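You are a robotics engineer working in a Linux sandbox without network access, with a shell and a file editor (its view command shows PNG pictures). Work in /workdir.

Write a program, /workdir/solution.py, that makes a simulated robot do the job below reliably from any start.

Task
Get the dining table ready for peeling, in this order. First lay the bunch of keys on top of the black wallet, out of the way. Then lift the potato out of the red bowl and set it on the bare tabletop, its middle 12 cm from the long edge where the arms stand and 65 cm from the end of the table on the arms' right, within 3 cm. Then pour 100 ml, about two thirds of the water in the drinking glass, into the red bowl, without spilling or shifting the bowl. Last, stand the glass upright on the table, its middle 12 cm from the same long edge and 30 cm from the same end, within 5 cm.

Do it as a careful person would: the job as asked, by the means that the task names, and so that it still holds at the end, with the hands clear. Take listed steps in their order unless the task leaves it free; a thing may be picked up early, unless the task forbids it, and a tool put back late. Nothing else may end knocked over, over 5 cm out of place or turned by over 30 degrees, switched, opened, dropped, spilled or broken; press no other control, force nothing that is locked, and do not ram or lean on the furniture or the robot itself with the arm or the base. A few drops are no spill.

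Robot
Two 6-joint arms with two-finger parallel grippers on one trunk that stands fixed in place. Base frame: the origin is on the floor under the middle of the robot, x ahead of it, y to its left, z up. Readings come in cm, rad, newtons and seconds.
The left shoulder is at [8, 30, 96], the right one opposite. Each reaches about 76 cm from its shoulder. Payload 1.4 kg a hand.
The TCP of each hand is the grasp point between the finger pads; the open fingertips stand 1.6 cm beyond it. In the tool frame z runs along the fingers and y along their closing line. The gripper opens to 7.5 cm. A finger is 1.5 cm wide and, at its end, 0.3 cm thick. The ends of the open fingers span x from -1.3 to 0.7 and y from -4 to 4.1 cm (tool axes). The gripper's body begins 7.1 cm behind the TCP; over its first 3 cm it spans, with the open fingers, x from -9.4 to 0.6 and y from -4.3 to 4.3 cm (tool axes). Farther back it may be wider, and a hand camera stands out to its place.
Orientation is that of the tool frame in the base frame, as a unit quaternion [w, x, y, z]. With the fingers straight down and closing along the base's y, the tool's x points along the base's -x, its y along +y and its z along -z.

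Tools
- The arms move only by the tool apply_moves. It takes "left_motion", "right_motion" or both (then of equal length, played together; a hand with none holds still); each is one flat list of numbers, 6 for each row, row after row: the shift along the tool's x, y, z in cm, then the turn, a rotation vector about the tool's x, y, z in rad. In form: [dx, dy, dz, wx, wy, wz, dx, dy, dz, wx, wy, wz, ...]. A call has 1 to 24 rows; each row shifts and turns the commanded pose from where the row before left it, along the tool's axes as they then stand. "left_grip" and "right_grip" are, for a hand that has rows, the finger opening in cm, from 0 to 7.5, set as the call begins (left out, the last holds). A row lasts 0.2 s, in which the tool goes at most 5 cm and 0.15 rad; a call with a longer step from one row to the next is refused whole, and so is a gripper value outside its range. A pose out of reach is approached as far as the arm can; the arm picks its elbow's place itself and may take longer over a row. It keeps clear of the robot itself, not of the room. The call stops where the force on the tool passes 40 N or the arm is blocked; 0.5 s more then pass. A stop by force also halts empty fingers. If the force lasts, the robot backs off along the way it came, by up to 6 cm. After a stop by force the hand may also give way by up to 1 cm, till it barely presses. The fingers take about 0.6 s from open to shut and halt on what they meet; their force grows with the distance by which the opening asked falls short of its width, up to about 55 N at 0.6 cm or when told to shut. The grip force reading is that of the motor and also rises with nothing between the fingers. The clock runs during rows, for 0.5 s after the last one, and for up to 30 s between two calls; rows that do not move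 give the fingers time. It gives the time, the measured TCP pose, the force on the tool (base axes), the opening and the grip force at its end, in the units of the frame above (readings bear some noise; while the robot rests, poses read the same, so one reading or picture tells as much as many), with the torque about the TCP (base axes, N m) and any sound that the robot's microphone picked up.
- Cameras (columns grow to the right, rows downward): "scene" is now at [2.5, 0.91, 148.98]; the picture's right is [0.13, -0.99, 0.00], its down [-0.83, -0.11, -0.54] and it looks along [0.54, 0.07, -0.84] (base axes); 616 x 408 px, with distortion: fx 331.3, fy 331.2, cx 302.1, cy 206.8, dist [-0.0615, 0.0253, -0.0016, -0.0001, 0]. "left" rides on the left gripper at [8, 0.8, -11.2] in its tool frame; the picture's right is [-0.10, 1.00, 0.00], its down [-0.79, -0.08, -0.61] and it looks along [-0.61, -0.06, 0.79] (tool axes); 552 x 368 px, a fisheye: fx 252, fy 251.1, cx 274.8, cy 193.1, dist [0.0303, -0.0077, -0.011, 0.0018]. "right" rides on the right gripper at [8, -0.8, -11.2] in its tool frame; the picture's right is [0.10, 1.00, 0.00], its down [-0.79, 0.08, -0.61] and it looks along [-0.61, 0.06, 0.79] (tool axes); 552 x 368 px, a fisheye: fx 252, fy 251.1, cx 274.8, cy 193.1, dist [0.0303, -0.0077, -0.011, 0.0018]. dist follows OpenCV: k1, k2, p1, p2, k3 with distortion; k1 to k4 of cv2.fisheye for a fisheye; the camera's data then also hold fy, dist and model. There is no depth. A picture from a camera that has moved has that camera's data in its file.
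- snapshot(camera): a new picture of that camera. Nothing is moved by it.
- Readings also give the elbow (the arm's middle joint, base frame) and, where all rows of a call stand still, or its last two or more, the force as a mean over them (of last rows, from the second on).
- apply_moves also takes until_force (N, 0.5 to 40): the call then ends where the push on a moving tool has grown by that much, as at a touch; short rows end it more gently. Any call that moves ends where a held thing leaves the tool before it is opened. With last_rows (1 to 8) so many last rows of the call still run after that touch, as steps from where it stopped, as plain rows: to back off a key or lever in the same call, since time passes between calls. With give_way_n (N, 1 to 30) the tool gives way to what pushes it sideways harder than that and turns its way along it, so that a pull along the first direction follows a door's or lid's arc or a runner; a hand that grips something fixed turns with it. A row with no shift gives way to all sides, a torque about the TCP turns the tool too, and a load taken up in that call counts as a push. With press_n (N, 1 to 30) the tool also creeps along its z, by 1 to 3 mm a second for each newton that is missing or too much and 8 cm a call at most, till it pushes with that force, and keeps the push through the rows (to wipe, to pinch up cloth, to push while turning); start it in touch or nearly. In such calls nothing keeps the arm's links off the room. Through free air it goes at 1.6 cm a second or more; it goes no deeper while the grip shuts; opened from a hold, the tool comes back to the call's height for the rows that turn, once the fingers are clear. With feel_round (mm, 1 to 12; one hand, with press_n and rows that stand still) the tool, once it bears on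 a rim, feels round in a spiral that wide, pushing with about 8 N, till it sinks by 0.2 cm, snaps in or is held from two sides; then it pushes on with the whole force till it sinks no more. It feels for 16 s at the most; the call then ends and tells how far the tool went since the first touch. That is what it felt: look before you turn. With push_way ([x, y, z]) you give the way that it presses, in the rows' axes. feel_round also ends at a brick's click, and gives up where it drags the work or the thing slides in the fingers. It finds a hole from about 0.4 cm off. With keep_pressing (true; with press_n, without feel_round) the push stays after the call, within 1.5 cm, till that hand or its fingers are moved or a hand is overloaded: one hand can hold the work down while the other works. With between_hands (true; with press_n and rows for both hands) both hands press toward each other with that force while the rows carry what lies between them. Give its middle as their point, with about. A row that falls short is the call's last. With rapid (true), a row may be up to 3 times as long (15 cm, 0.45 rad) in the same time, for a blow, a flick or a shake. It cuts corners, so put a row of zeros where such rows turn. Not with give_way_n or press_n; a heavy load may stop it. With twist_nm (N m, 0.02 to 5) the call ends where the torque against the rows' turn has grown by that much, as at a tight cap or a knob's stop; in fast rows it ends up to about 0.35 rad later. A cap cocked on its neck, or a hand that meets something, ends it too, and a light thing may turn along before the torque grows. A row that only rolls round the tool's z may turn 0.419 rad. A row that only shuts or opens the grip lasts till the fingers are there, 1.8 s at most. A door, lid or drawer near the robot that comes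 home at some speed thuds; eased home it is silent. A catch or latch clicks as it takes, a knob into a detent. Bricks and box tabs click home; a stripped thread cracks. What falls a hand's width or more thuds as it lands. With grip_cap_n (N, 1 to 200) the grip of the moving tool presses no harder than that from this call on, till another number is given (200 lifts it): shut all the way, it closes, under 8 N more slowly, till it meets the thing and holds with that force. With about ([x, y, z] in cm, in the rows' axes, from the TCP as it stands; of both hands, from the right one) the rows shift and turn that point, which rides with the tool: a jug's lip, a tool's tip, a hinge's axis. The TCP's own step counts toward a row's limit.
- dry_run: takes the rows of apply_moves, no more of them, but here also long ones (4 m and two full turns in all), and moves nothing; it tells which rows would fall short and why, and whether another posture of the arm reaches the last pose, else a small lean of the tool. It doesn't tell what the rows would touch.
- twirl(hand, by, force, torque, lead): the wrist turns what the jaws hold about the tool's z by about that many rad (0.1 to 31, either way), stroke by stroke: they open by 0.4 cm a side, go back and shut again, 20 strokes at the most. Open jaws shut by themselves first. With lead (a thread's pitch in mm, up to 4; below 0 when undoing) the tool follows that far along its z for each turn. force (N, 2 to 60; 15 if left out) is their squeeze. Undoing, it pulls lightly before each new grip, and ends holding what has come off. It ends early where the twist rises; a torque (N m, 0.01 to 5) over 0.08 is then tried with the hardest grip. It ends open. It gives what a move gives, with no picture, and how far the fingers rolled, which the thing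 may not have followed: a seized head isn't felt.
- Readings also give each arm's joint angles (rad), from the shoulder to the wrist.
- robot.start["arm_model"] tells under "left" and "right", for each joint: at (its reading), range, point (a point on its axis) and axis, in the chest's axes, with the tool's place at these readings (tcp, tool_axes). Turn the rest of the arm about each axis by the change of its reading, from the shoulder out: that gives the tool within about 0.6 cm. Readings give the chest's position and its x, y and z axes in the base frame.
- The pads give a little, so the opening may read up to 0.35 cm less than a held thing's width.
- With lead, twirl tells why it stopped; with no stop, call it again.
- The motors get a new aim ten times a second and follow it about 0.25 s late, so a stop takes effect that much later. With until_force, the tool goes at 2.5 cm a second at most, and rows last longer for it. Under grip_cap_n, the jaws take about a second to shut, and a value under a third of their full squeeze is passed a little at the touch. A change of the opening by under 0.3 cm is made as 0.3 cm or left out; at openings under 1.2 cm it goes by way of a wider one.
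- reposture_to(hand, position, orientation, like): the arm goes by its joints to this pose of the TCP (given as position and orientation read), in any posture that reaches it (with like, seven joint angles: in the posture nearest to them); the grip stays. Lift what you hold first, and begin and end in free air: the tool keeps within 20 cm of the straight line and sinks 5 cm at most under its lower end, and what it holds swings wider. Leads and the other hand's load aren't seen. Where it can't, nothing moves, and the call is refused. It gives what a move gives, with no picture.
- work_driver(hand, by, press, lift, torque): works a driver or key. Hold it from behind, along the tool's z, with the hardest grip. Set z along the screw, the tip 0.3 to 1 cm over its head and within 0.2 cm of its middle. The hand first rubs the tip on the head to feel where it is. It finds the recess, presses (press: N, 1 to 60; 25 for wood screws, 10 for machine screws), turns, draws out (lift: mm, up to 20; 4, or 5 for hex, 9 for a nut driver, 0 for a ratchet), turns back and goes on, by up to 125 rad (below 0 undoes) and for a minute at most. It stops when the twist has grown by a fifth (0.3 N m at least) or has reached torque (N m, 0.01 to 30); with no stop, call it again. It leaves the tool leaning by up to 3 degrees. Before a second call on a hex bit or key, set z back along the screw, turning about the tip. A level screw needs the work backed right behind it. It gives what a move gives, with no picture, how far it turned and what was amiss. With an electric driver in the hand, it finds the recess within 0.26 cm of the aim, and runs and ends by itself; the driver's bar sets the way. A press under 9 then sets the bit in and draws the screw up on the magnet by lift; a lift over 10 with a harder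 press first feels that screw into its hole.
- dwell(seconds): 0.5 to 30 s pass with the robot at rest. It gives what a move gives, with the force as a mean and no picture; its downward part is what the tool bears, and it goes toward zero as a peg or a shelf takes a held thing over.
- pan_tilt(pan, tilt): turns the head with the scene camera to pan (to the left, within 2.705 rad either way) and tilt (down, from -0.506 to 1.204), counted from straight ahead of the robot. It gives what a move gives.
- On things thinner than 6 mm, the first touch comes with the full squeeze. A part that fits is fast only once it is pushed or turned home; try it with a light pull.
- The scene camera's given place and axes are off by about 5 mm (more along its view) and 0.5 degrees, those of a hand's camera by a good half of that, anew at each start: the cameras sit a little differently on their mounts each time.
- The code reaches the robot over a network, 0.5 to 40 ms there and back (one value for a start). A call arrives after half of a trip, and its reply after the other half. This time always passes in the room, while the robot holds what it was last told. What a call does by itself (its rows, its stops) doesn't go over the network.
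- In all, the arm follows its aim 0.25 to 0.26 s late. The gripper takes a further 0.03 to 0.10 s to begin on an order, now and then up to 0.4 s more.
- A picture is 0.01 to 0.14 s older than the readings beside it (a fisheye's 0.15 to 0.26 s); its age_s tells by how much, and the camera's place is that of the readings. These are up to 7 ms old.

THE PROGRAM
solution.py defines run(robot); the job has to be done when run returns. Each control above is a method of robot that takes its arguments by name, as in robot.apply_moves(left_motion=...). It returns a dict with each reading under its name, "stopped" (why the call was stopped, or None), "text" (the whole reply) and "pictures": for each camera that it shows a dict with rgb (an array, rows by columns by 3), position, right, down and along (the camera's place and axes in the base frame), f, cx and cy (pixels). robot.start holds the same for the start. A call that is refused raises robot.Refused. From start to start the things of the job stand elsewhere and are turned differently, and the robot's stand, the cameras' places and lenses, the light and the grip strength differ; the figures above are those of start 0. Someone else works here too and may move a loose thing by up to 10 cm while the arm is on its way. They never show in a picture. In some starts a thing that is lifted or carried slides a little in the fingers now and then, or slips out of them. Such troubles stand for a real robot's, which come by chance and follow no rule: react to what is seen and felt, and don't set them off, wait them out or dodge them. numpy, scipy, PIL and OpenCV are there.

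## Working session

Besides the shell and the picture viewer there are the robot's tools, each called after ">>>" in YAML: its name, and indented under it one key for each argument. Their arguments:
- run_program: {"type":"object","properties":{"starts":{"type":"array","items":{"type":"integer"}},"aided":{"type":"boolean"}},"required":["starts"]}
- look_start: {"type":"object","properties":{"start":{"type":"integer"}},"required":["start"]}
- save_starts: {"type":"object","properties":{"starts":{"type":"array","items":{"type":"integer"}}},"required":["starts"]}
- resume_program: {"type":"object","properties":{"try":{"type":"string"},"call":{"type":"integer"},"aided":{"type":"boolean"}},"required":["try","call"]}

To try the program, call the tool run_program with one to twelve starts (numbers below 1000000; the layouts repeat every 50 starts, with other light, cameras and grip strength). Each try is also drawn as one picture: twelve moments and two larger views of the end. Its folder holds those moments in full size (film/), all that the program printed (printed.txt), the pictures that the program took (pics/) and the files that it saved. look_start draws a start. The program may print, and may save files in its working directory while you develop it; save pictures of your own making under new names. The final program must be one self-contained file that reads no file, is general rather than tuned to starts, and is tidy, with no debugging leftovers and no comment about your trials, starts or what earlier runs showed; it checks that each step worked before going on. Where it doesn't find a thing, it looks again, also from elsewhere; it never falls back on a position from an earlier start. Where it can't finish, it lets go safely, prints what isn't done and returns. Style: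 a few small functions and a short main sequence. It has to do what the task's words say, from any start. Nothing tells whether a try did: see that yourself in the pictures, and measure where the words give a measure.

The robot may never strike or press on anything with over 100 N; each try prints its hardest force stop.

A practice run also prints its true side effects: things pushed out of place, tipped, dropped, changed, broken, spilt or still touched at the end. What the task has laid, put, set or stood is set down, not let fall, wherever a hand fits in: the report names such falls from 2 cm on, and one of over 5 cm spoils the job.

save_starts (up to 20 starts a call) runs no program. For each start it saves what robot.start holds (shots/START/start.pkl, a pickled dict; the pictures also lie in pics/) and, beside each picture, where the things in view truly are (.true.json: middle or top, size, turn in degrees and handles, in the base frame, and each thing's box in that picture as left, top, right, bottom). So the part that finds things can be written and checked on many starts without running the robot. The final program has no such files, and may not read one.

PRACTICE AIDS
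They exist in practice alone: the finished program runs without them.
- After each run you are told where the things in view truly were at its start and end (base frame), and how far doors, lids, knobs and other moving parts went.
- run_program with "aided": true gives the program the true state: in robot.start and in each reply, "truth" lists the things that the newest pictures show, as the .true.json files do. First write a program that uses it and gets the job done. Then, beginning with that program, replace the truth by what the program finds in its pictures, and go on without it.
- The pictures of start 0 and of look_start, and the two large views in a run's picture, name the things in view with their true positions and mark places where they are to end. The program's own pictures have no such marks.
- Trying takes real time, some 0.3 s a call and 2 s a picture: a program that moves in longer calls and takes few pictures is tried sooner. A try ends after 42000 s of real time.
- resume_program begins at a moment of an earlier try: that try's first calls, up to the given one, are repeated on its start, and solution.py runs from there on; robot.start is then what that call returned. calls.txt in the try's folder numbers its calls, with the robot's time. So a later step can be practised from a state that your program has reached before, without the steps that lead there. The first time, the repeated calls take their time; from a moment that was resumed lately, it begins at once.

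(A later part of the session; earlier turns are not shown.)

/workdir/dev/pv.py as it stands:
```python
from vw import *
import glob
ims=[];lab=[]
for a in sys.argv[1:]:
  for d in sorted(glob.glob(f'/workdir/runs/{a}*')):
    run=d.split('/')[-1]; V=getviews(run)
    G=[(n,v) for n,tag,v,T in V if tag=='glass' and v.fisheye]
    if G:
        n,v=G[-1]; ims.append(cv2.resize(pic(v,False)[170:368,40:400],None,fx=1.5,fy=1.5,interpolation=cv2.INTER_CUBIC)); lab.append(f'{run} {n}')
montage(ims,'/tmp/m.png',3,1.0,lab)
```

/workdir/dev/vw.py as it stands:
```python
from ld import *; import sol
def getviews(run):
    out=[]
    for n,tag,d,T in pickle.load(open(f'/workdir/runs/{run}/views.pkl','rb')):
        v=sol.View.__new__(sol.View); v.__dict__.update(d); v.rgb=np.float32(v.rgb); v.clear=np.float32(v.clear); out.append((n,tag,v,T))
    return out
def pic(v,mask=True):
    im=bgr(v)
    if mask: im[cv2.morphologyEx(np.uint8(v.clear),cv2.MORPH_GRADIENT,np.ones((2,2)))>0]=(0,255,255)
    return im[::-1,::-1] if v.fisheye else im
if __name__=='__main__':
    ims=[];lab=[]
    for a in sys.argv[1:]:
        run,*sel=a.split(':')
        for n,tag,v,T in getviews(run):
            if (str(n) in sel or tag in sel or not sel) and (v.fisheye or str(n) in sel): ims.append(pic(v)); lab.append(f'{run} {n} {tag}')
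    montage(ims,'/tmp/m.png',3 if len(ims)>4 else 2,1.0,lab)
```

>>> run_program:
  starts: [50,51,52,53,54,55,56,57,58,59,65,66]
  aided: true

```text
start 50: the program ran to its end; ended at 223 s after 135 calls; force stops 0; side effects: none; picture: runs/031_start50/film.png
truly, at the start (base frame, cm): bunch of keys middle [55.2, 14.4, 79.3], turned 88.0 degrees; wallet middle [69.0, 33.9, 79.9], turned -4.0 degrees; potato middle [66.0, -13.0, 81.7], turned 180.0 degrees; dining table top [92.0, 10.0, 79.0], turned -180.0 degrees; glass middle [68.0, -39.2, 84.5], turned -62.0 degrees; bowl middle [66.0, -13.0, 82.0], turned -180.0 degrees
truly, at the end (base frame, cm): bunch of keys middle [70.0, 36.2, 81.1], turned 115.0 degrees; wallet middle [69.0, 33.9, 79.9], turned -4.0 degrees; potato middle [63.2, 6.3, 81.2], turned -151.0 degrees; dining table top [92.0, 10.0, 79.0], turned -180.0 degrees; glass middle [64.0, -28.9, 84.5], turned -54.0 degrees; bowl middle [66.0, -13.0, 82.0], turned 180.0 degrees
truly, parts that move: remote power button slides from 0 (shut) to 2 (open) mm: -0 at the start, -0 to -0 on the way, -0 at the end; remote plus button slides from 0 (shut) to 2 (open) mm: -0 at the start, -0 to -0 on the way, -0 at the end; remote minus button slides from 0 (shut) to 2 (open) mm: -0 at the start, -0 to -0 on the way, -0 at the end
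16 table [ 0.63  1.19 -0.49] 0.39
19   head potato q 0.88 [1.54 0.96 0.02 2.44] at [ 67.54 -12.04]
19   head keys q 0.80 [0.5  1.11 0.52 2.35] at [55.7  15.51]
19   head glass q 0.48 [ 1.44  0.64 -0.27 55.63] at [ 69.44 -38.56]
29   hand keys q 0.82 [-0.01 -0.32  0.53  4.22] at [55.19 14.08]
35 took keys left tcp-truth [-0.49 -1.08  1.43] then [ 0.53 -0.27 -0.07] w 4.36 pitch 41 delta 106
40   hand wallet q 0.61 [ 0.68 -0.27 -0.5  -0.16] at [69.68 33.63]
47 set down at [69.97 34.9  82.46]
53   head potato q 0.88 [1.56 0.97 0.03 2.13] at [ 67.56 -12.03]
53   head wallet q 0.86 [ 0.56  1.12 -0.06  0.86] at [69.56 35.02]
53   head keys q 0.46 [0.63 1.11 2.3  1.8 ] at [70.63 37.31]
53   head glass q 0.50 [ 1.36  0.67 -0.26 70.95] at [ 69.36 -38.53]
63   hand bowl q 0.83 [ 0.16 -0.08 -0.11 -4.49] at [ 66.16 -13.08]
68 took potato right tcp-truth [0.36 0.13 0.66] then [-0.12 -0.16 -0.28] w 5.58 pitch 43 delta 178
78 set down at [62.78  6.1  81.57]
84   head potato q 0.82 [ 0.58  1.42  0.03 -5.86] at [63.78  7.72]
84   head wallet q 0.86 [ 0.58  1.09 -0.06  0.46] at [69.58 34.99]
84   head keys q 0.46 [0.63 1.11 2.3  1.91] at [70.63 37.31]
84   head glass q 0.49 [ 1.21  0.75 -0.23 66.94] at [ 69.21 -38.45]
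88   hand glass q 0.69 [ 0.16  0.09 -0.21 62.94] at [ 68.16 -39.11]
88   level 7.35 q 0.76 ml 151.4
91   hand glass q 0.67 [ 0.08 -0.07 -0.21 69.77] at [ 68.08 -39.27]
96 took glass right tcp-truth [ 0.35 -0.03 -0.39] then [-0.01  0.1  -0.08] w 6.2 pitch 26 delta 306
101   held slide [-0.1  -0.01 -0.13] q 0.47 tilt 0.5 1 err [0.04 0.07 0.11]
104   held slide [-0.11  0.05 -0.19] q 0.41 tilt 0.9 2 err [-0.08  0.37 -0.09]
104   hand bowl q 0.87 [ 0.59  0.87 -0.1  -3.33] at [ 66.59 -12.13]
109 tip 76.0 -> 75.0 [0.87 0.17 0.65] [0.29 1.1 ]
116   held slide [-0.13  0.02 -0.09] q 0.47 tilt 0.4 2 err [-0.08 -0.04 -0.06]
125 set down at [ 63.87 -28.79  84.03]
130   hand glass q 0.64 [-0.07 -0.18 -0.26 57.64] at [ 63.93 -29.08]
130   level 3.34 q 0.55 ml 53.7
135   head potato q 0.81 [ 0.56  1.43  0.03 -6.07] at [63.76  7.73]
135   head wallet q 0.86 [ 0.59  1.11 -0.06  0.6 ] at [69.59 35.01]
135   head keys q 0.46 [0.64 1.11 2.3  1.68] at [70.64 37.31]
The table is ready.
calls 135 cpu 23

start 51: the program ran to its end; ended at 214 s after 133 calls; force stops 0; side effects: none; picture: runs/031_start51/film.png
truly, at the start (base frame, cm): bunch of keys middle [65.5, 7.4, 79.3], turned 179.0 degrees; wallet middle [51.3, 37.5, 79.9], turned 40.0 degrees; potato middle [61.0, -13.0, 81.7], turned 180.0 degrees; dining table top [87.0, 10.0, 79.0], turned -180.0 degrees; glass middle [53.1, -31.7, 84.5], turned 25.0 degrees; bowl middle [61.0, -13.0, 82.0], turned -180.0 degrees; charging plug middle [79.8, 30.4, 79.4], turned -108.0 degrees
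truly, at the end (base frame, cm): bunch of keys middle [51.3, 37.9, 81.1], turned -147.0 degrees; wallet middle [51.3, 37.5, 79.9], turned 40.0 degrees; potato middle [58.2, 5.4, 81.2], turned -143.0 degrees; dining table top [87.0, 10.0, 79.0], turned -180.0 degrees; glass middle [59.0, -29.5, 84.5], turned 27.0 degrees; bowl middle [61.0, -13.0, 82.0], turned 180.0 degrees
16 table [-0.16  0.58  0.43] 0.41
29   hand keys q 0.82 [-0.15 -0.35  0.52  1.41] at [65.35  7.05]
35 took keys left tcp-truth [ 0.3  -0.37  1.38] then [ 0.28  0.07 -0.03] w 4.28 pitch 41 delta 200
41   hand wallet q 0.54 [ 0.69  0.17 -0.48 -0.25] at [51.99 37.67]
48 set down at [51.75 37.99 82.45]
63   hand bowl q 0.85 [-0.11 -0.08 -0.06  5.17] at [ 60.89 -13.08]
67 took potato right tcp-truth [-0.07  0.01  0.62] then [ 0.12  0.16 -0.07] w 5.58 pitch 44 delta 182
79 set down at [57.98  5.66 81.75]
89   hand glass q 0.65 [ -0.25  -0.18  -0.03 -21.87] at [ 52.85 -31.88]
89   level 7.34 q 0.75 ml 151.1
92   hand glass q 0.64 [ -0.36  -0.2   -0.07 -33.48] at [ 52.74 -31.9 ]
98 took glass right tcp-truth [-0.51 -0.18 -0.34] then [-0.02  0.1  -0.09] w 5.85 pitch 27 delta 27
102   held slide [ 0.02 -0.11 -0.02] q 0.42 tilt 1.6 2 err [-0.18 -0.1  -0.05]
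105   held slide [ 0.06 -0.04 -0.12] q 0.42 tilt 0.5 2 err [-0.17  0.16 -0.13]
105   hand bowl q 0.89 [ 0.19  0.52 -0.11  5.48] at [ 61.19 -12.48]
110 tip 76.0 -> 74.9 [0.73 0.13 0.92] [0.31 1.1 ]
116   held slide [ 0.1 -0.  -0.1] q 0.46 tilt 0.3 1 err [-0.12 -0.06 -0.07]
125 set down at [ 57.67 -29.44  84.07]
128   hand glass q 0.65 [ -0.29  -0.04  -0.01 -27.  ] at [ 58.71 -29.54]
128   level 3.14 q 0.44 ml 49.2
The table is ready.
calls 133 cpu 21

start 52: the program ran to its end; ended at 211 s after 130 calls; force stops 0; side effects: none; picture: runs/031_start52/film.png
truly, at the start (base frame, cm): bunch of keys middle [67.7, 23.8, 79.3], turned 73.0 degrees; wallet middle [54.6, 31.0, 79.9], turned 49.0 degrees; potato middle [61.0, -13.0, 81.7], turned 180.0 degrees; dining table top [87.0, 10.0, 79.0], turned -180.0 degrees; glass middle [63.7, -35.4, 84.5], turned 107.0 degrees; bowl middle [61.0, -13.0, 82.0], turned -180.0 degrees; charging plug middle [79.8, 30.4, 79.4], turned -108.0 degrees
truly, at the end (base frame, cm): bunch of keys middle [54.8, 32.7, 81.1], turned 67.0 degrees; wallet middle [54.6, 31.0, 79.9], turned 49.0 degrees; potato middle [58.2, 5.4, 81.2], turned -144.0 degrees; dining table top [87.0, 10.0, 79.0], turned -180.0 degrees; glass middle [59.2, -29.4, 84.5], turned 113.0 degrees; bowl middle [61.0, -13.0, 82.0], turned 180.0 degrees
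16 table [ 0.    0.62 -0.38] 0.37
29   hand keys q 0.81 [ 0.   -0.16  0.54  0.64] at [67.7  23.64]
35 took keys left tcp-truth [-0.75 -1.17  1.24] then [ 0.08  0.13 -0.  ] w 4.31 pitch 41 delta 63
40   hand wallet q 0.57 [ 0.8   0.01 -0.44  0.38] at [55.4  31.01]
47 set down at [53.7  31.6  82.33]
62   hand bowl q 0.83 [ 0.23  0.13 -0.04  2.26] at [ 61.23 -12.87]
66 took potato right tcp-truth [0.45 0.13 0.62] then [0.02 0.06 0.02] w 5.57 pitch 44 delta 182
76 set down at [58.22  5.74 81.84]
86   hand glass q 0.66 [ 0.26  0.01 -0.07 62.03] at [ 63.96 -35.39]
86   level 7.36 q 0.71 ml 151.6
89   hand glass q 0.64 [-0.04 -0.21  0.07 82.21] at [ 63.66 -35.61]
94 took glass right tcp-truth [ 0.05 -0.35 -0.03] then [-0.06  0.15 -0.27] w 5.8 pitch 26 delta 113
99   held slide [-0.16 -0.02  0.06] q 0.48 tilt 0.6 2 err [-0.08 -0.03  0.3 ]
102   held slide [-0.14 -0.03  0.09] q 0.40 tilt 1.1 2 err [-0.17  0.22  0.15]
102   hand bowl q 0.85 [ 0.42  0.55  0.11 -0.31] at [ 61.42 -12.45]
107 tip 75.9 -> 75.3 [0.65 0.12 0.6 ] [0.31 1.1 ]
113   held slide [-0.07  0.02  0.08] q 0.45 tilt 0.2 3 err [-0.1  -0.08  0.2 ]
122 set down at [ 58.03 -29.4   84.2 ]
125   hand glass q 0.63 [ 0.04  0.04 -0.02 59.59] at [ 59.24 -29.36]
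125   level 3.48 q 0.65 ml 56.8
The table is ready.
calls 130 cpu 21

start 53: the program ran to its end; ended at 266 s after 153 calls; force stops 0; side effects: none; picture: runs/031_start53/film.png
truly, at the start (base frame, cm): bunch of keys middle [67.5, 13.4, 79.3], turned -12.0 degrees; wallet middle [64.9, 35.5, 79.9], turned -107.0 degrees; potato middle [61.0, -18.0, 81.7], turned 180.0 degrees; dining table top [87.0, 5.0, 79.0], turned -180.0 degrees; glass middle [62.7, -44.4, 84.5], turned -46.0 degrees; bowl middle [61.0, -18.0, 82.0], turned -180.0 degrees; charging plug middle [79.8, 25.4, 79.4], turned -108.0 degrees
truly, at the end (base frame, cm): bunch of keys middle [66.1, 36.8, 81.1], turned 29.0 degrees; wallet middle [64.9, 35.5, 79.9], turned -107.0 degrees; potato middle [59.0, 1.0, 81.2], turned -150.0 degrees; dining table top [87.0, 5.0, 79.0], turned -180.0 degrees; glass middle [59.0, -34.1, 84.5], turned -33.0 degrees; bowl middle [61.0, -18.0, 82.0], turned -180.0 degrees
truly, parts that move: remote power button slides from 0 (shut) to 2 (open) mm: -0 at the start, -0 to -0 on the way, -0 at the end; remote plus button slides from 0 (shut) to 2 (open) mm: -0 at the start, -0 to -0 on the way, -0 at the end; remote minus button slides from 0 (shut) to 2 (open) mm: -0 at the start, -0 to -0 on the way, -0 at the end
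16 table [0.47 0.9  0.26] 0.35
19   head potato q 0.84 [ 1.18  0.86  0.03 -2.63] at [ 62.18 -17.14]
29   hand keys q 0.82 [-0.28  0.1   0.52  0.68] at [67.22 13.5 ]
35 took keys left tcp-truth [-1.74  0.69  1.26] then [ 0.39 -0.09  0.  ] w 4.29 pitch 42 delta 19
   [call 36 stopped: stopped in row 5 (left hand): the held thing left the tool; the commanded pose is now the measured one ]
Trouble: the hand does not hold the keys
45   head potato q 0.84 [ 1.17  0.84  0.04 -1.98] at [ 62.17 -17.16]
50   hand keys q 0.83 [-0.56 -0.18  0.51 -0.31] at [66.24 13.22]
56 took keys left tcp-truth [-2.16  0.25  1.16] then [ 0.17 -0.2   0.05] w 4.26 pitch 42 delta 20
61   hand wallet q 0.70 [ 0.39 -0.11 -0.46  0.74] at [65.29 35.39]
68 set down at [63.91 36.32 82.3 ]
74   head potato q 0.84 [ 1.16  0.81  0.04 -0.1 ] at [ 62.16 -17.19]
74   head glass q 0.45 [ 0.58  0.64 -0.03 49.29] at [ 63.28 -43.76]
84   hand bowl q 0.86 [-0.03  0.03  0.12  8.54] at [ 60.97 -17.97]
88 took potato right tcp-truth [0.15 0.06 0.39] then [0.11 0.02 0.03] w 5.57 pitch 44 delta 180
99 set down at [58.72  1.05 81.62]
105   head potato q 0.76 [ 0.28  1.26  0.03 -3.51] at [59.28  2.26]
109   hand glass q 0.72 [ 0.23  0.24 -0.2  49.88] at [ 62.93 -44.16]
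109   level 7.25 q 0.76 ml 148.8
112   hand glass q 0.72 [ 0.14 -0.05 -0.38 44.43] at [ 62.84 -44.45]
117 took glass right tcp-truth [ 0.08  0.01 -0.17] then [-0.02 -0.09 -0.13] w 6.0 pitch 27 delta 328
122   held slide [ 0.09  0.11 -0.32] q 0.44 tilt 1.0 2 err [ 0.36  0.08 -0.09]
125   held slide [ 0.2   0.07 -0.32] q 0.40 tilt 1.5 0 err [ 0.38  0.24 -0.21]
125   hand bowl q 0.89 [ 0.7   0.87 -0.14 -7.58] at [ 61.7  -17.13]
130 tip 76.5 -> 75.8 [0.99 0.15 0.76] [0.23 1.1 ]
136   held slide [ 0.05  0.13 -0.37] q 0.44 tilt 0.6 2 err [ 0.29 -0.03 -0.27]
145 set down at [ 58.4  -34.09  84.21]
148   hand glass q 0.66 [ 0.14 -0.04 -0.23 32.3 ] at [ 59.14 -34.14]
148   level 3.37 q 0.55 ml 54.3
153   head potato q 0.76 [ 0.36  1.27  0.03 -6.05] at [59.36  2.27]
The table is ready.
calls 153 cpu 31

start 54: the program ran to its end; ended at 212 s after 136 calls; force stops 0; side effects: none; picture: runs/031_start54/film.png
truly, at the start (base frame, cm): bunch of keys middle [49.0, 6.7, 79.3], turned 179.0 degrees; wallet middle [56.0, 26.7, 79.9], turned 17.0 degrees; potato middle [61.0, -18.0, 81.7], turned 180.0 degrees; dining table top [87.0, 5.0, 79.0], turned -180.0 degrees; glass middle [53.8, -43.0, 84.5], turned -154.0 degrees; bowl middle [61.0, -18.0, 82.0], turned -180.0 degrees; charging plug middle [79.8, 25.4, 79.4], turned -108.0 degrees
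truly, at the end (base frame, cm): bunch of keys middle [56.0, 27.0, 81.1], turned -161.0 degrees; wallet middle [56.0, 26.7, 79.9], turned 17.0 degrees; potato middle [57.6, 0.6, 81.2], turned -151.0 degrees; dining table top [87.0, 5.0, 79.0], turned -180.0 degrees; glass middle [58.1, -34.5, 84.5], turned -144.0 degrees; bowl middle [61.0, -18.0, 82.0], turned 180.0 degrees
16 table [-0.41  0.6   0.65] 0.38
19   head glass q 0.54 [ -1.21   0.77   0.22 -29.29] at [ 52.59 -42.23]
29   hand keys q 0.80 [-0.07  0.06  0.49  1.06] at [48.93  6.76]
35 took keys left tcp-truth [0.46 0.04 1.18] then [ 0.01 -0.12  0.01] w 4.29 pitch 41 delta 199
40   hand wallet q 0.53 [ 0.66  0.11 -0.48  1.61] at [56.66 26.81]
47 set down at [56.01 27.05 82.29]
53   head glass q 0.55 [ -1.05   0.65   0.15 -22.38] at [ 52.75 -42.35]
63   hand bowl q 0.85 [ 0.16  0.12 -0.05 -1.86] at [ 61.16 -17.88]
68 took potato right tcp-truth [0.58 0.19 0.72] then [-0.28 -0.04 -0.55] w 5.58 pitch 43 delta 179
78 set down at [57.72  0.67 81.37]
84   head glass q 0.54 [ -1.22   0.78   0.21 -23.75] at [ 52.58 -42.22]
88   hand glass q 0.67 [ -0.02  -0.04  -0.22 -14.24] at [ 53.78 -43.04]
88   level 7.34 q 0.75 ml 151.0
93   hand glass q 0.66 [ -0.06  -0.15  -0.2  -27.46] at [ 53.74 -43.15]
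98 took glass right tcp-truth [ 0.06 -0.36 -0.28] then [-0.02  0.16 -0.11] w 6.28 pitch 27 delta 222
103   held slide [-0.01  0.   -0.18] q 0.47 tilt 0.3 1 err [-0.02 -0.04 -0.1 ]
106   held slide [-0.05 -0.01 -0.11] q 0.43 tilt 0.8 1 err [-0.03  0.11 -0.16]
106   hand bowl q 0.87 [ 0.72  0.92 -0.18  4.27] at [ 61.72 -17.08]
111 tip 76.0 -> 74.8 [1.13 0.12 1.01] [0.23 1.1 ]
117   held slide [-0.03 -0.01 -0.19] q 0.48 tilt 0.6 2 err [-0.04 -0.14 -0.14]
126 set down at [ 57.69 -34.42  84.11]
131   hand glass q 0.67 [ -0.03  -0.1   -0.33 -21.38] at [ 58.07 -34.6 ]
131   level 3.40 q 0.56 ml 55.1
The table is ready.
calls 136 cpu 20

start 55: the program ran to its end; ended at 219 s after 134 calls; force stops 0; side effects: none; picture: runs/031_start55/film.png
truly, at the start (base frame, cm): bunch of keys middle [66.0, 9.8, 79.3], turned -77.0 degrees; wallet middle [53.2, 14.8, 79.9], turned -107.0 degrees; potato middle [61.0, -18.0, 81.7], turned 180.0 degrees; dining table top [87.0, 5.0, 79.0], turned -180.0 degrees; glass middle [57.0, -40.4, 84.5], turned 1.0 degrees; bowl middle [61.0, -18.0, 82.0], turned -180.0 degrees; charging plug middle [79.8, 25.4, 79.4], turned -108.0 degrees
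truly, at the end (base frame, cm): bunch of keys middle [52.6, 14.0, 81.1], turned -131.0 degrees; wallet middle [53.2, 14.8, 79.9], turned -107.0 degrees; potato middle [58.2, 0.7, 81.2], turned -152.0 degrees; dining table top [87.0, 5.0, 79.0], turned -180.0 degrees; glass middle [57.7, -34.4, 84.5], turned 12.0 degrees; bowl middle [61.0, -18.0, 82.0], turned 180.0 degrees
16 table [-0.44  0.52  0.1 ] 0.39
29   hand keys q 0.87 [0.02 0.06 0.49 1.53] at [66.02  9.86]
35 took keys left tcp-truth [-0.55  0.5   1.42] then [ 0.14  0.18 -0.01] w 4.33 pitch 41 delta 253
40   hand wallet q 0.56 [ 0.5  -0.08 -0.18  0.97] at [53.7  14.72]
47 set down at [52.45 15.22 82.51]
63   hand bowl q 0.83 [-0.1   0.12  0.18  2.1 ] at [ 60.9  -17.88]
68 took potato right tcp-truth [0.25 0.26 0.67] then [-0.23 -0.01 -0.25] w 5.58 pitch 43 delta 177
78 set down at [57.67  0.58 81.61]
88   hand glass q 0.68 [ 0.26 -0.19 -0.37 -0.69] at [ 57.26 -40.59]
88   level 7.34 q 0.76 ml 151.2
91   hand glass q 0.67 [ 0.21 -0.22 -0.21 -5.96] at [ 57.21 -40.62]
96 took glass right tcp-truth [ 0.35 -0.19 -0.32] then [-0.02  0.03 -0.1 ] w 6.1 pitch 27 delta 12
101   held slide [-0.02 -0.04 -0.21] q 0.49 tilt 0.5 1 err [ 0.22 -0.1   0.04]
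104   held slide [ 0.11  0.06 -0.39] q 0.43 tilt 0.9 1 err [ 0.5   0.11 -0.14]
104   hand bowl q 0.91 [ 0.57  0.35 -0.   -7.15] at [ 61.57 -17.65]
109 tip 76.0 -> 75.5 [0.93 0.01 0.73] [0.22 1.1 ]
115   held slide [ 0.06  0.02 -0.35] q 0.48 tilt 0.2 1 err [ 0.39 -0.19 -0.14]
124 set down at [ 57.66 -34.5   84.08]
129   hand glass q 0.66 [  0.17  -0.27  -0.42 -12.44] at [ 57.87 -34.67]
129   level 3.44 q 0.58 ml 55.8
The table is ready.
calls 134 cpu 21

start 56: the program ran to its end; ended at 214 s after 134 calls; force stops 0; side effects: none; picture: runs/031_start56/film.png
truly, at the start (base frame, cm): bunch of keys middle [66.3, 0.8, 79.3], turned 48.0 degrees; wallet middle [55.9, 29.2, 79.9], turned -180.0 degrees; potato middle [61.0, -23.0, 81.7], turned 180.0 degrees; dining table top [87.0, 0.0, 79.0], turned -180.0 degrees; glass middle [55.9, -53.3, 84.5], turned -144.0 degrees; bowl middle [61.0, -23.0, 82.0], turned -180.0 degrees; charging plug middle [79.8, 20.4, 79.4], turned -108.0 degrees
truly, at the end (base frame, cm): bunch of keys middle [56.9, 30.8, 81.1], turned 60.0 degrees; wallet middle [55.9, 29.2, 79.9], turned -180.0 degrees; potato middle [58.5, -4.5, 81.2], turned -155.0 degrees; dining table top [87.0, 0.0, 79.0], turned -180.0 degrees; glass middle [59.7, -39.9, 84.5], turned -124.0 degrees; bowl middle [61.0, -23.0, 82.0], turned 180.0 degrees
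16 table [0.33 0.21 0.39] 0.39
19   head potato q 0.88 [ 1.24 -0.04  0.01  0.61] at [ 62.24 -23.04]
29   hand keys q 0.80 [ 0.   -0.54  0.55  3.02] at [66.3   0.26]
35 took keys left tcp-truth [-0.97 -1.27  1.27] then [ 0.22 -0.1   0.08] w 4.25 pitch 41 delta 66
41   hand wallet q 0.53 [ 0.52 -0.36 -0.32 -2.64] at [56.42 28.84]
48 set down at [55.74 29.52 82.45]
63   hand bowl q 0.85 [ 0.06 -0.21  0.03 -1.73] at [ 61.06 -23.21]
68 took potato right tcp-truth [ 0.41 -0.06  0.48] then [-0.33 -0.16 -0.4 ] w 5.58 pitch 43 delta 179
80 set down at [58.35 -4.79 81.28]
90   hand glass q 0.46 [  0.67  -0.31   0.01 -31.23] at [ 56.57 -53.61]
90   level 7.20 q 0.75 ml 147.4
93   hand glass q 0.64 [  0.13  -0.05   0.04 -36.03] at [ 56.03 -53.35]
98 took glass right tcp-truth [ 0.22 -0.   -0.43] then [-0.07 -0.1  -0.11] w 5.8 pitch 27 delta 241
103   held slide [-0.11  0.12  0.13] q 0.55 tilt 0.6 1 err [0.2  0.06 0.26]
106   held slide [-0.16  0.14  0.12] q 0.44 tilt 1.6 2 err [0.12 0.25 0.01]
106   hand bowl q 0.91 [ 0.23  0.35  0.07 10.43] at [ 61.23 -22.65]
111 tip 76.8 -> 75.9 [1.27 0.02 1.1 ] [0.13 1.1 ]
117   held slide [0.16 0.09 0.52] q 0.50 tilt 0.6 5 err [ 0.12 -0.15 -0.13]
126 set down at [ 58.2  -39.84  83.44]
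129   hand glass q 0.70 [  0.03  -0.06  -0.13 -55.38] at [ 59.73 -39.96]
129   level 3.16 q 0.47 ml 49.6
The table is ready.
calls 134 cpu 20

start 57: the program ran to its end; ended at 214 s after 134 calls; force stops 0; side effects: none; picture: runs/031_start57/film.png
truly, at the start (base frame, cm): bunch of keys middle [51.8, 5.6, 79.3], turned -17.0 degrees; wallet middle [53.4, 24.4, 79.9], turned 139.0 degrees; potato middle [61.0, -18.0, 81.7], turned 180.0 degrees; dining table top [87.0, 5.0, 79.0], turned -180.0 degrees; glass middle [60.4, -51.1, 84.5], turned 86.0 degrees; bowl middle [61.0, -18.0, 82.0], turned -180.0 degrees; charging plug middle [79.8, 25.4, 79.4], turned -108.0 degrees
truly, at the end (base frame, cm): bunch of keys middle [54.4, 24.5, 81.1], turned 20.0 degrees; wallet middle [53.4, 24.4, 79.9], turned 139.0 degrees; potato middle [58.2, -0.1, 81.2], turned -148.0 degrees; dining table top [87.0, 5.0, 79.0], turned -180.0 degrees; glass middle [59.3, -35.2, 84.5], turned 106.0 degrees; bowl middle [61.0, -18.0, 82.0], turned 180.0 degrees
16 table [-0.11  0.14  0.46] 0.33
19   head glass q 0.39 [ -1.06   0.55   0.03 -72.57] at [ 59.34 -50.55]
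29   hand keys q 0.64 [ 0.38 -0.17  0.51  0.69] at [52.18  5.43]
35 took keys left tcp-truth [-0.94  0.37  1.33] then [ 0.33 -0.36 -0.01] w 4.32 pitch 41 delta 19
40   hand wallet q 0.58 [ 1.   -0.12 -0.58 -2.66] at [54.4  24.28]
47 set down at [52.27 24.67 82.42]
53   head glass q 0.39 [ -1.06   0.61   0.05 -76.14] at [ 59.34 -50.49]
63   hand bowl q 0.87 [-0.18  0.18  0.36  7.1 ] at [ 60.82 -17.82]
68 took potato right tcp-truth [0.18 0.44 0.63] then [-0.13 -0.07 -0.37] w 5.58 pitch 43 delta 182
78 set down at [58.08  0.25 81.45]
84   head glass q 0.39 [ -1.03   0.57   0.08 -81.67] at [ 59.37 -50.53]
88   hand glass q 0.58 [  0.45  -0.46  -0.15 -88.91] at [ 60.85 -51.56]
88   level 7.24 q 0.79 ml 148.5
93   hand glass q 0.71 [ -0.11  -0.22  -0.01 -82.09] at [ 60.29 -51.32]
98 took glass right tcp-truth [ 0.17 -0.21 -0.05] then [-0.04 -0.12  0.  ] w 5.85 pitch 26 delta 107
103   held slide [-0.17  0.06  0.08] q 0.50 tilt 0.6 2 err [-0.09 -0.16  0.12]
106   held slide [-0.38  0.07  0.03] q 0.40 tilt 1.6 3 err [-0.3   0.31  0.03]
106   hand bowl q 0.90 [ 0.29  0.5  -0.13  7.15] at [ 61.29 -17.5 ]
111 tip 76.6 -> 75.4 [0.98 0.13 0.96] [0.22 1.1 ]
117   held slide [ 0.12  0.03 -0.22] q 0.51 tilt 0.6 3 err [ 0.14  0.08 -0.11]
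126 set down at [ 58.15 -34.89  84.45]
129   hand glass q 0.70 [-0.14 -0.1  -0.07 75.93] at [ 59.16 -35.3 ]
129   level 3.36 q 0.52 ml 54.1
The table is ready.
calls 134 cpu 20

start 58: the program ran to its end; ended at 211 s after 133 calls; force stops 0; side effects: none; picture: runs/031_start58/film.png
truly, at the start (base frame, cm): bunch of keys middle [55.9, -3.7, 79.3], turned 180.0 degrees; wallet middle [57.2, 33.2, 79.9], turned 122.0 degrees; potato middle [66.0, -23.0, 81.7], turned 180.0 degrees; dining table top [92.0, 0.0, 79.0], turned -180.0 degrees; bowl middle [66.0, -23.0, 82.0], turned -180.0 degrees
truly, at the end (base frame, cm): bunch of keys middle [58.2, 32.9, 81.1], turned -155.0 degrees; wallet middle [57.2, 33.2, 79.9], turned 122.0 degrees; potato middle [63.9, -5.2, 81.2], turned -158.0 degrees; dining table top [92.0, 0.0, 79.0], turned -180.0 degrees; glass middle [64.1, -40.2, 84.5], turned 180.0 degrees; bowl middle [65.9, -23.1, 82.0], turned 180.0 degrees
16 table [0.42 0.   0.39] 0.36
19   head potato q 0.83 [ 1.3  -0.13  0.04  0.36] at [ 67.3  -23.13]
29   hand keys q 0.83 [0.1  0.03 0.48 0.59] at [56.   -3.67]
35 took keys left tcp-truth [0.44 0.2  1.26] then [ 0.47 -0.29  0.13] w 4.28 pitch 42 delta 198
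40   hand wallet q 0.55 [ 0.2   0.49 -0.41 -2.95] at [57.4  33.69]
47 set down at [58.35 33.25 82.49]
52   head potato q 0.83 [ 1.32 -0.12  0.02  1.26] at [ 67.32 -23.12]
62   hand bowl q 0.81 [-0.05 -0.    0.02  4.11] at [ 65.95 -23.  ]
67 took potato right tcp-truth [0.36 0.14 0.47] then [-0.29 -0.11 -0.37] w 5.58 pitch 43 delta 179
78 set down at [63.53 -4.96 81.3 ]
88   hand glass q 0.63 [ 0.09 -0.22 -0.28 10.89] at [ 58.69 -40.62]
88   level 7.35 q 0.69 ml 151.4
91   hand glass q 0.63 [ 0.07 -0.14 -0.22  6.21] at [ 58.67 -40.54]
96 took glass right tcp-truth [ 0.03 -0.08 -0.12] then [-0.07  0.09 -0.33] w 6.25 pitch 27 delta 188
101   held slide [ 0.04 -0.01 -0.24] q 0.40 tilt 0.7 2 err [ 0.24  0.21 -0.08]
104   held slide [ 0.08 -0.01 -0.22] q 0.38 tilt 0.6 2 err [ 0.3   0.38 -0.18]
104   hand bowl q 0.90 [ 0.79  0.64 -0.23  0.9 ] at [ 66.69 -22.46]
110 tip 76.0 -> 74.6 [0.92 0.01 0.73] [0.12 1.1 ]
117   held slide [ 0.    0.05 -0.31] q 0.43 tilt 0.7 2 err [ 0.17  0.11 -0.12]
125 set down at [ 63.28 -39.98  84.05]
128   hand glass q 0.66 [ 0.24 -0.04 -0.31 -2.11] at [ 64.34 -40.24]
128   level 3.61 q 0.64 ml 59.8
The table is ready.
calls 133 cpu 18

start 59: the program ran to its end; ended at 215 s after 135 calls; force stops 0; side effects: none; picture: runs/031_start59/film.png
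truly, at the start (base frame, cm): bunch of keys middle [62.6, 18.4, 79.3], turned 169.0 degrees; wallet middle [56.4, 31.8, 79.9], turned 29.0 degrees; potato middle [61.0, -13.0, 81.7], turned 180.0 degrees; dining table top [87.0, 10.0, 79.0], turned -180.0 degrees; glass middle [72.3, -38.8, 84.5], turned -28.0 degrees; bowl middle [61.0, -13.0, 82.0], turned -180.0 degrees; charging plug middle [79.8, 30.4, 79.4], turned -108.0 degrees
truly, at the end (base frame, cm): bunch of keys middle [56.8, 32.8, 81.1], turned 163.0 degrees; wallet middle [56.4, 31.8, 79.9], turned 29.0 degrees; potato middle [58.6, 5.5, 81.2], turned -147.0 degrees; dining table top [87.0, 10.0, 79.0], turned -180.0 degrees; glass middle [58.9, -30.0, 84.5], turned -20.0 degrees; bowl middle [61.0, -13.0, 82.0], turned 180.0 degrees
16 table [-0.17  0.37  0.14] 0.39
29   hand keys q 0.86 [-0.07  0.1   0.5   1.25] at [62.53 18.5 ]
35 took keys left tcp-truth [0.51 0.07 1.25] then [ 0.81 -0.06  0.45] w 2.43 pitch 42 delta 185
40   hand wallet q 0.51 [ 1.04  0.07 -0.67 -1.17] at [57.44 31.87]
47 set down at [57.5  31.99 82.8 ]
62   hand bowl q 0.80 [-0.25  0.35  0.12  2.14] at [ 60.75 -12.65]
67 took potato right tcp-truth [0.08 0.4  0.57] then [-0.17 -0.09 -0.4 ] w 5.57 pitch 43 delta 179
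77 set down at [57.95  5.47 81.37]
88   hand glass q 0.66 [ 0.31  0.36 -0.2  25.89] at [ 72.61 -38.44]
88   level 7.36 q 0.75 ml 151.5
91   hand glass q 0.65 [ 0.07  0.44 -0.09 33.69] at [ 72.37 -38.36]
96 took glass right tcp-truth [ 0.2   0.56 -0.  ] then [ 0.01 -0.04 -0.12] w 5.82 pitch 26 delta 339
101   held slide [-0.22 -0.02 -0.  ] q 0.50 tilt 1.4 2 err [-0.    0.64  0.39]
104   held slide [-0.1  -0.01 -0.11] q 0.40 tilt 1.1 2 err [-0.11  0.48  0.02]
104   hand bowl q 0.87 [ 0.49  0.75 -0.05  7.3 ] at [ 61.49 -12.25]
109 tip 75.9 -> 75.2 [1.03 0.16 0.8 ] [0.31 1.1 ]
116   held slide [-0.01 -0.05 -0.01] q 0.46 tilt 0.5 0 err [ 0.03  0.18 -0.07]
125 set down at [ 57.96 -29.64  84.38]
130   hand glass q 0.61 [-0.06 -0.13 -0.33 21.46] at [ 58.84 -30.13]
130   level 3.15 q 0.47 ml 49.3
The table is ready.
calls 135 cpu 20

start 65: the program ran to its end; ended at 215 s after 132 calls; force stops 0; side effects: none; picture: runs/031_start65/film.png
truly, at the start (base frame, cm): bunch of keys middle [54.1, 5.4, 79.3], turned 168.0 degrees; wallet middle [61.5, 17.8, 79.9], turned -53.0 degrees; potato middle [61.0, -13.0, 81.7], turned 180.0 degrees; dining table top [87.0, 10.0, 79.0], turned -180.0 degrees; glass middle [62.4, -38.3, 84.5], turned -90.0 degrees; bowl middle [61.0, -13.0, 82.0], turned -180.0 degrees; charging plug middle [79.8, 30.4, 79.4], turned -108.0 degrees
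truly, at the end (base frame, cm): bunch of keys middle [62.2, 18.1, 81.1], turned -168.0 degrees; wallet middle [61.5, 17.8, 79.9], turned -54.0 degrees; potato middle [58.3, 4.9, 81.2], turned -143.0 degrees; dining table top [87.0, 10.0, 79.0], turned -180.0 degrees; glass middle [60.1, -29.7, 84.5], turned -78.0 degrees; bowl middle [61.0, -13.0, 82.0], turned 180.0 degrees
16 table [0.4  0.06 0.41] 0.40
29   hand keys q 0.68 [-0.2  -0.2   0.46 -0.56] at [53.9  5.2]
35 took keys left tcp-truth [ 0.31 -0.12  1.36] then [ 0.17 -0.1  -0.  ] w 4.3 pitch 41 delta 199
40   hand wallet q 0.55 [ 0.64 -0.62 -0.48 -4.42] at [62.14 17.18]
47 set down at [62.38 17.71 82.46]
53   head glass q 0.50 [ 1.06 -0.6  -0.19 86.06] at [ 63.46 -38.9 ]
63   hand bowl q 0.86 [ 0.13  0.12 -0.11 -9.34] at [ 61.13 -12.88]
68 took potato right tcp-truth [0.42 0.34 0.64] then [-0.02  0.04 -0.01] w 5.57 pitch 44 delta 183
78 set down at [58.62  5.21 81.83]
88   hand glass q 0.72 [  0.03   0.03  -0.16 -87.58] at [ 62.43 -38.27]
88   level 7.32 q 0.78 ml 150.7
91   hand glass q 0.70 [-0.21  0.2  -0.05 87.96] at [ 62.19 -38.1 ]
96 took glass right tcp-truth [-0.2   0.31 -0.28] then [ 0.03 -0.01 -0.09] w 6.23 pitch 27 delta 278
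101   held slide [-0.04 -0.03  0.09] q 0.42 tilt 0.2 4 err [-0.42  0.    0.18]
104   held slide [-0.02 -0.    0.02] q 0.38 tilt 1.2 3 err [-0.37  0.2   0.12]
104   hand bowl q 0.89 [ 0.26  0.67  0.02 -1.62] at [ 61.26 -12.33]
109 tip 76.1 -> 75.1 [1.04 0.21 0.87] [0.31 1.1 ]
115   held slide [-0.   -0.08 -0.03] q 0.39 tilt 0.4 4 err [-0.52 -0.1   0.06]
124 set down at [ 58.41 -29.93  84.13]
127   hand glass q 0.68 [-0.17  0.07 -0.21 79.74] at [ 59.93 -29.63]
127   level 3.74 q 0.73 ml 62.8
The table is ready.
calls 132 cpu 19

start 66: the program ran to its end; ended at 215 s after 132 calls; force stops 0; side effects: none; picture: runs/031_start66/film.png
truly, at the start (base frame, cm): bunch of keys middle [56.1, 2.2, 79.3], turned -46.0 degrees; wallet middle [56.5, 33.3, 79.9], turned 48.0 degrees; potato middle [61.0, -18.0, 81.7], turned 180.0 degrees; dining table top [87.0, 5.0, 79.0], turned -180.0 degrees; glass middle [50.1, -44.4, 84.5], turned 10.0 degrees; bowl middle [61.0, -18.0, 82.0], turned -180.0 degrees; charging plug middle [79.8, 25.4, 79.4], turned -108.0 degrees
truly, at the end (base frame, cm): bunch of keys middle [56.7, 34.1, 81.1], turned 30.0 degrees; wallet middle [56.5, 33.3, 79.9], turned 48.0 degrees; potato middle [58.2, 0.5, 81.2], turned -148.0 degrees; dining table top [87.0, 5.0, 79.0], turned -180.0 degrees; glass middle [58.5, -34.8, 84.5], turned 21.0 degrees; bowl middle [61.0, -18.0, 82.0], turned -180.0 degrees
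16 table [-0.48  0.53  0.62] 0.32
29   hand keys q 0.48 [-0.18 -0.23  0.47 -1.57] at [55.92  1.97]
35 took keys left tcp-truth [-1.01  1.07  1.3 ] then [ 0.09 -0.1   0.1 ] w 4.3 pitch 41 delta 20
41   hand wallet q 0.55 [ 0.39  0.04 -0.21  1.8 ] at [56.89 33.34]
48 set down at [54.53 33.67 82.51]
63   hand bowl q 0.86 [ -0.11  -0.12  -0.03 -13.94] at [ 60.89 -18.12]
67 took potato right tcp-truth [ 0.18 -0.07  0.51] then [ 0.1   0.06 -0.23] w 5.56 pitch 43 delta 182
77 set down at [57.86  0.73 81.47]
87   hand glass q 0.53 [ 0.23  0.06 -0.27 -3.4 ] at [ 50.33 -44.34]
87   level 7.31 q 0.75 ml 150.3
90   hand glass q 0.64 [-0.26  0.05 -0.11 -8.17] at [ 49.84 -44.35]
95 took glass right tcp-truth [-0.04 -0.01 -0.04] then [-0.03  0.09 -0.13] w 5.88 pitch 26 delta 28
99   held slide [ 0.02 -0.04 -0.08] q 0.53 tilt 0.7 1 err [-0.07  0.11 -0.06]
102   held slide [-0.02 -0.03 -0.12] q 0.43 tilt 1.3 2 err [-0.11  0.25 -0.16]
102   hand bowl q 0.91 [ 0.06  0.4  -0.13 -3.52] at [ 61.06 -17.6 ]
107 tip 76.2 -> 75.2 [1.11 0.15 1.15] [0.22 1.1 ]
113   held slide [ 0.02 -0.04 -0.11] q 0.51 tilt 0.5 1 err [-0.05  0.05 -0.15]
122 set down at [ 57.69 -34.51  84.33]
127   hand glass q 0.69 [ -0.17   0.1   -0.2  -10.94] at [ 58.33 -34.7 ]
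127   level 3.10 q 0.45 ml 48.3
The table is ready.
calls 132 cpu 20
```

```bash
cd /workdir/dev; python3 pv.py 031
```

```text
(no output)
```

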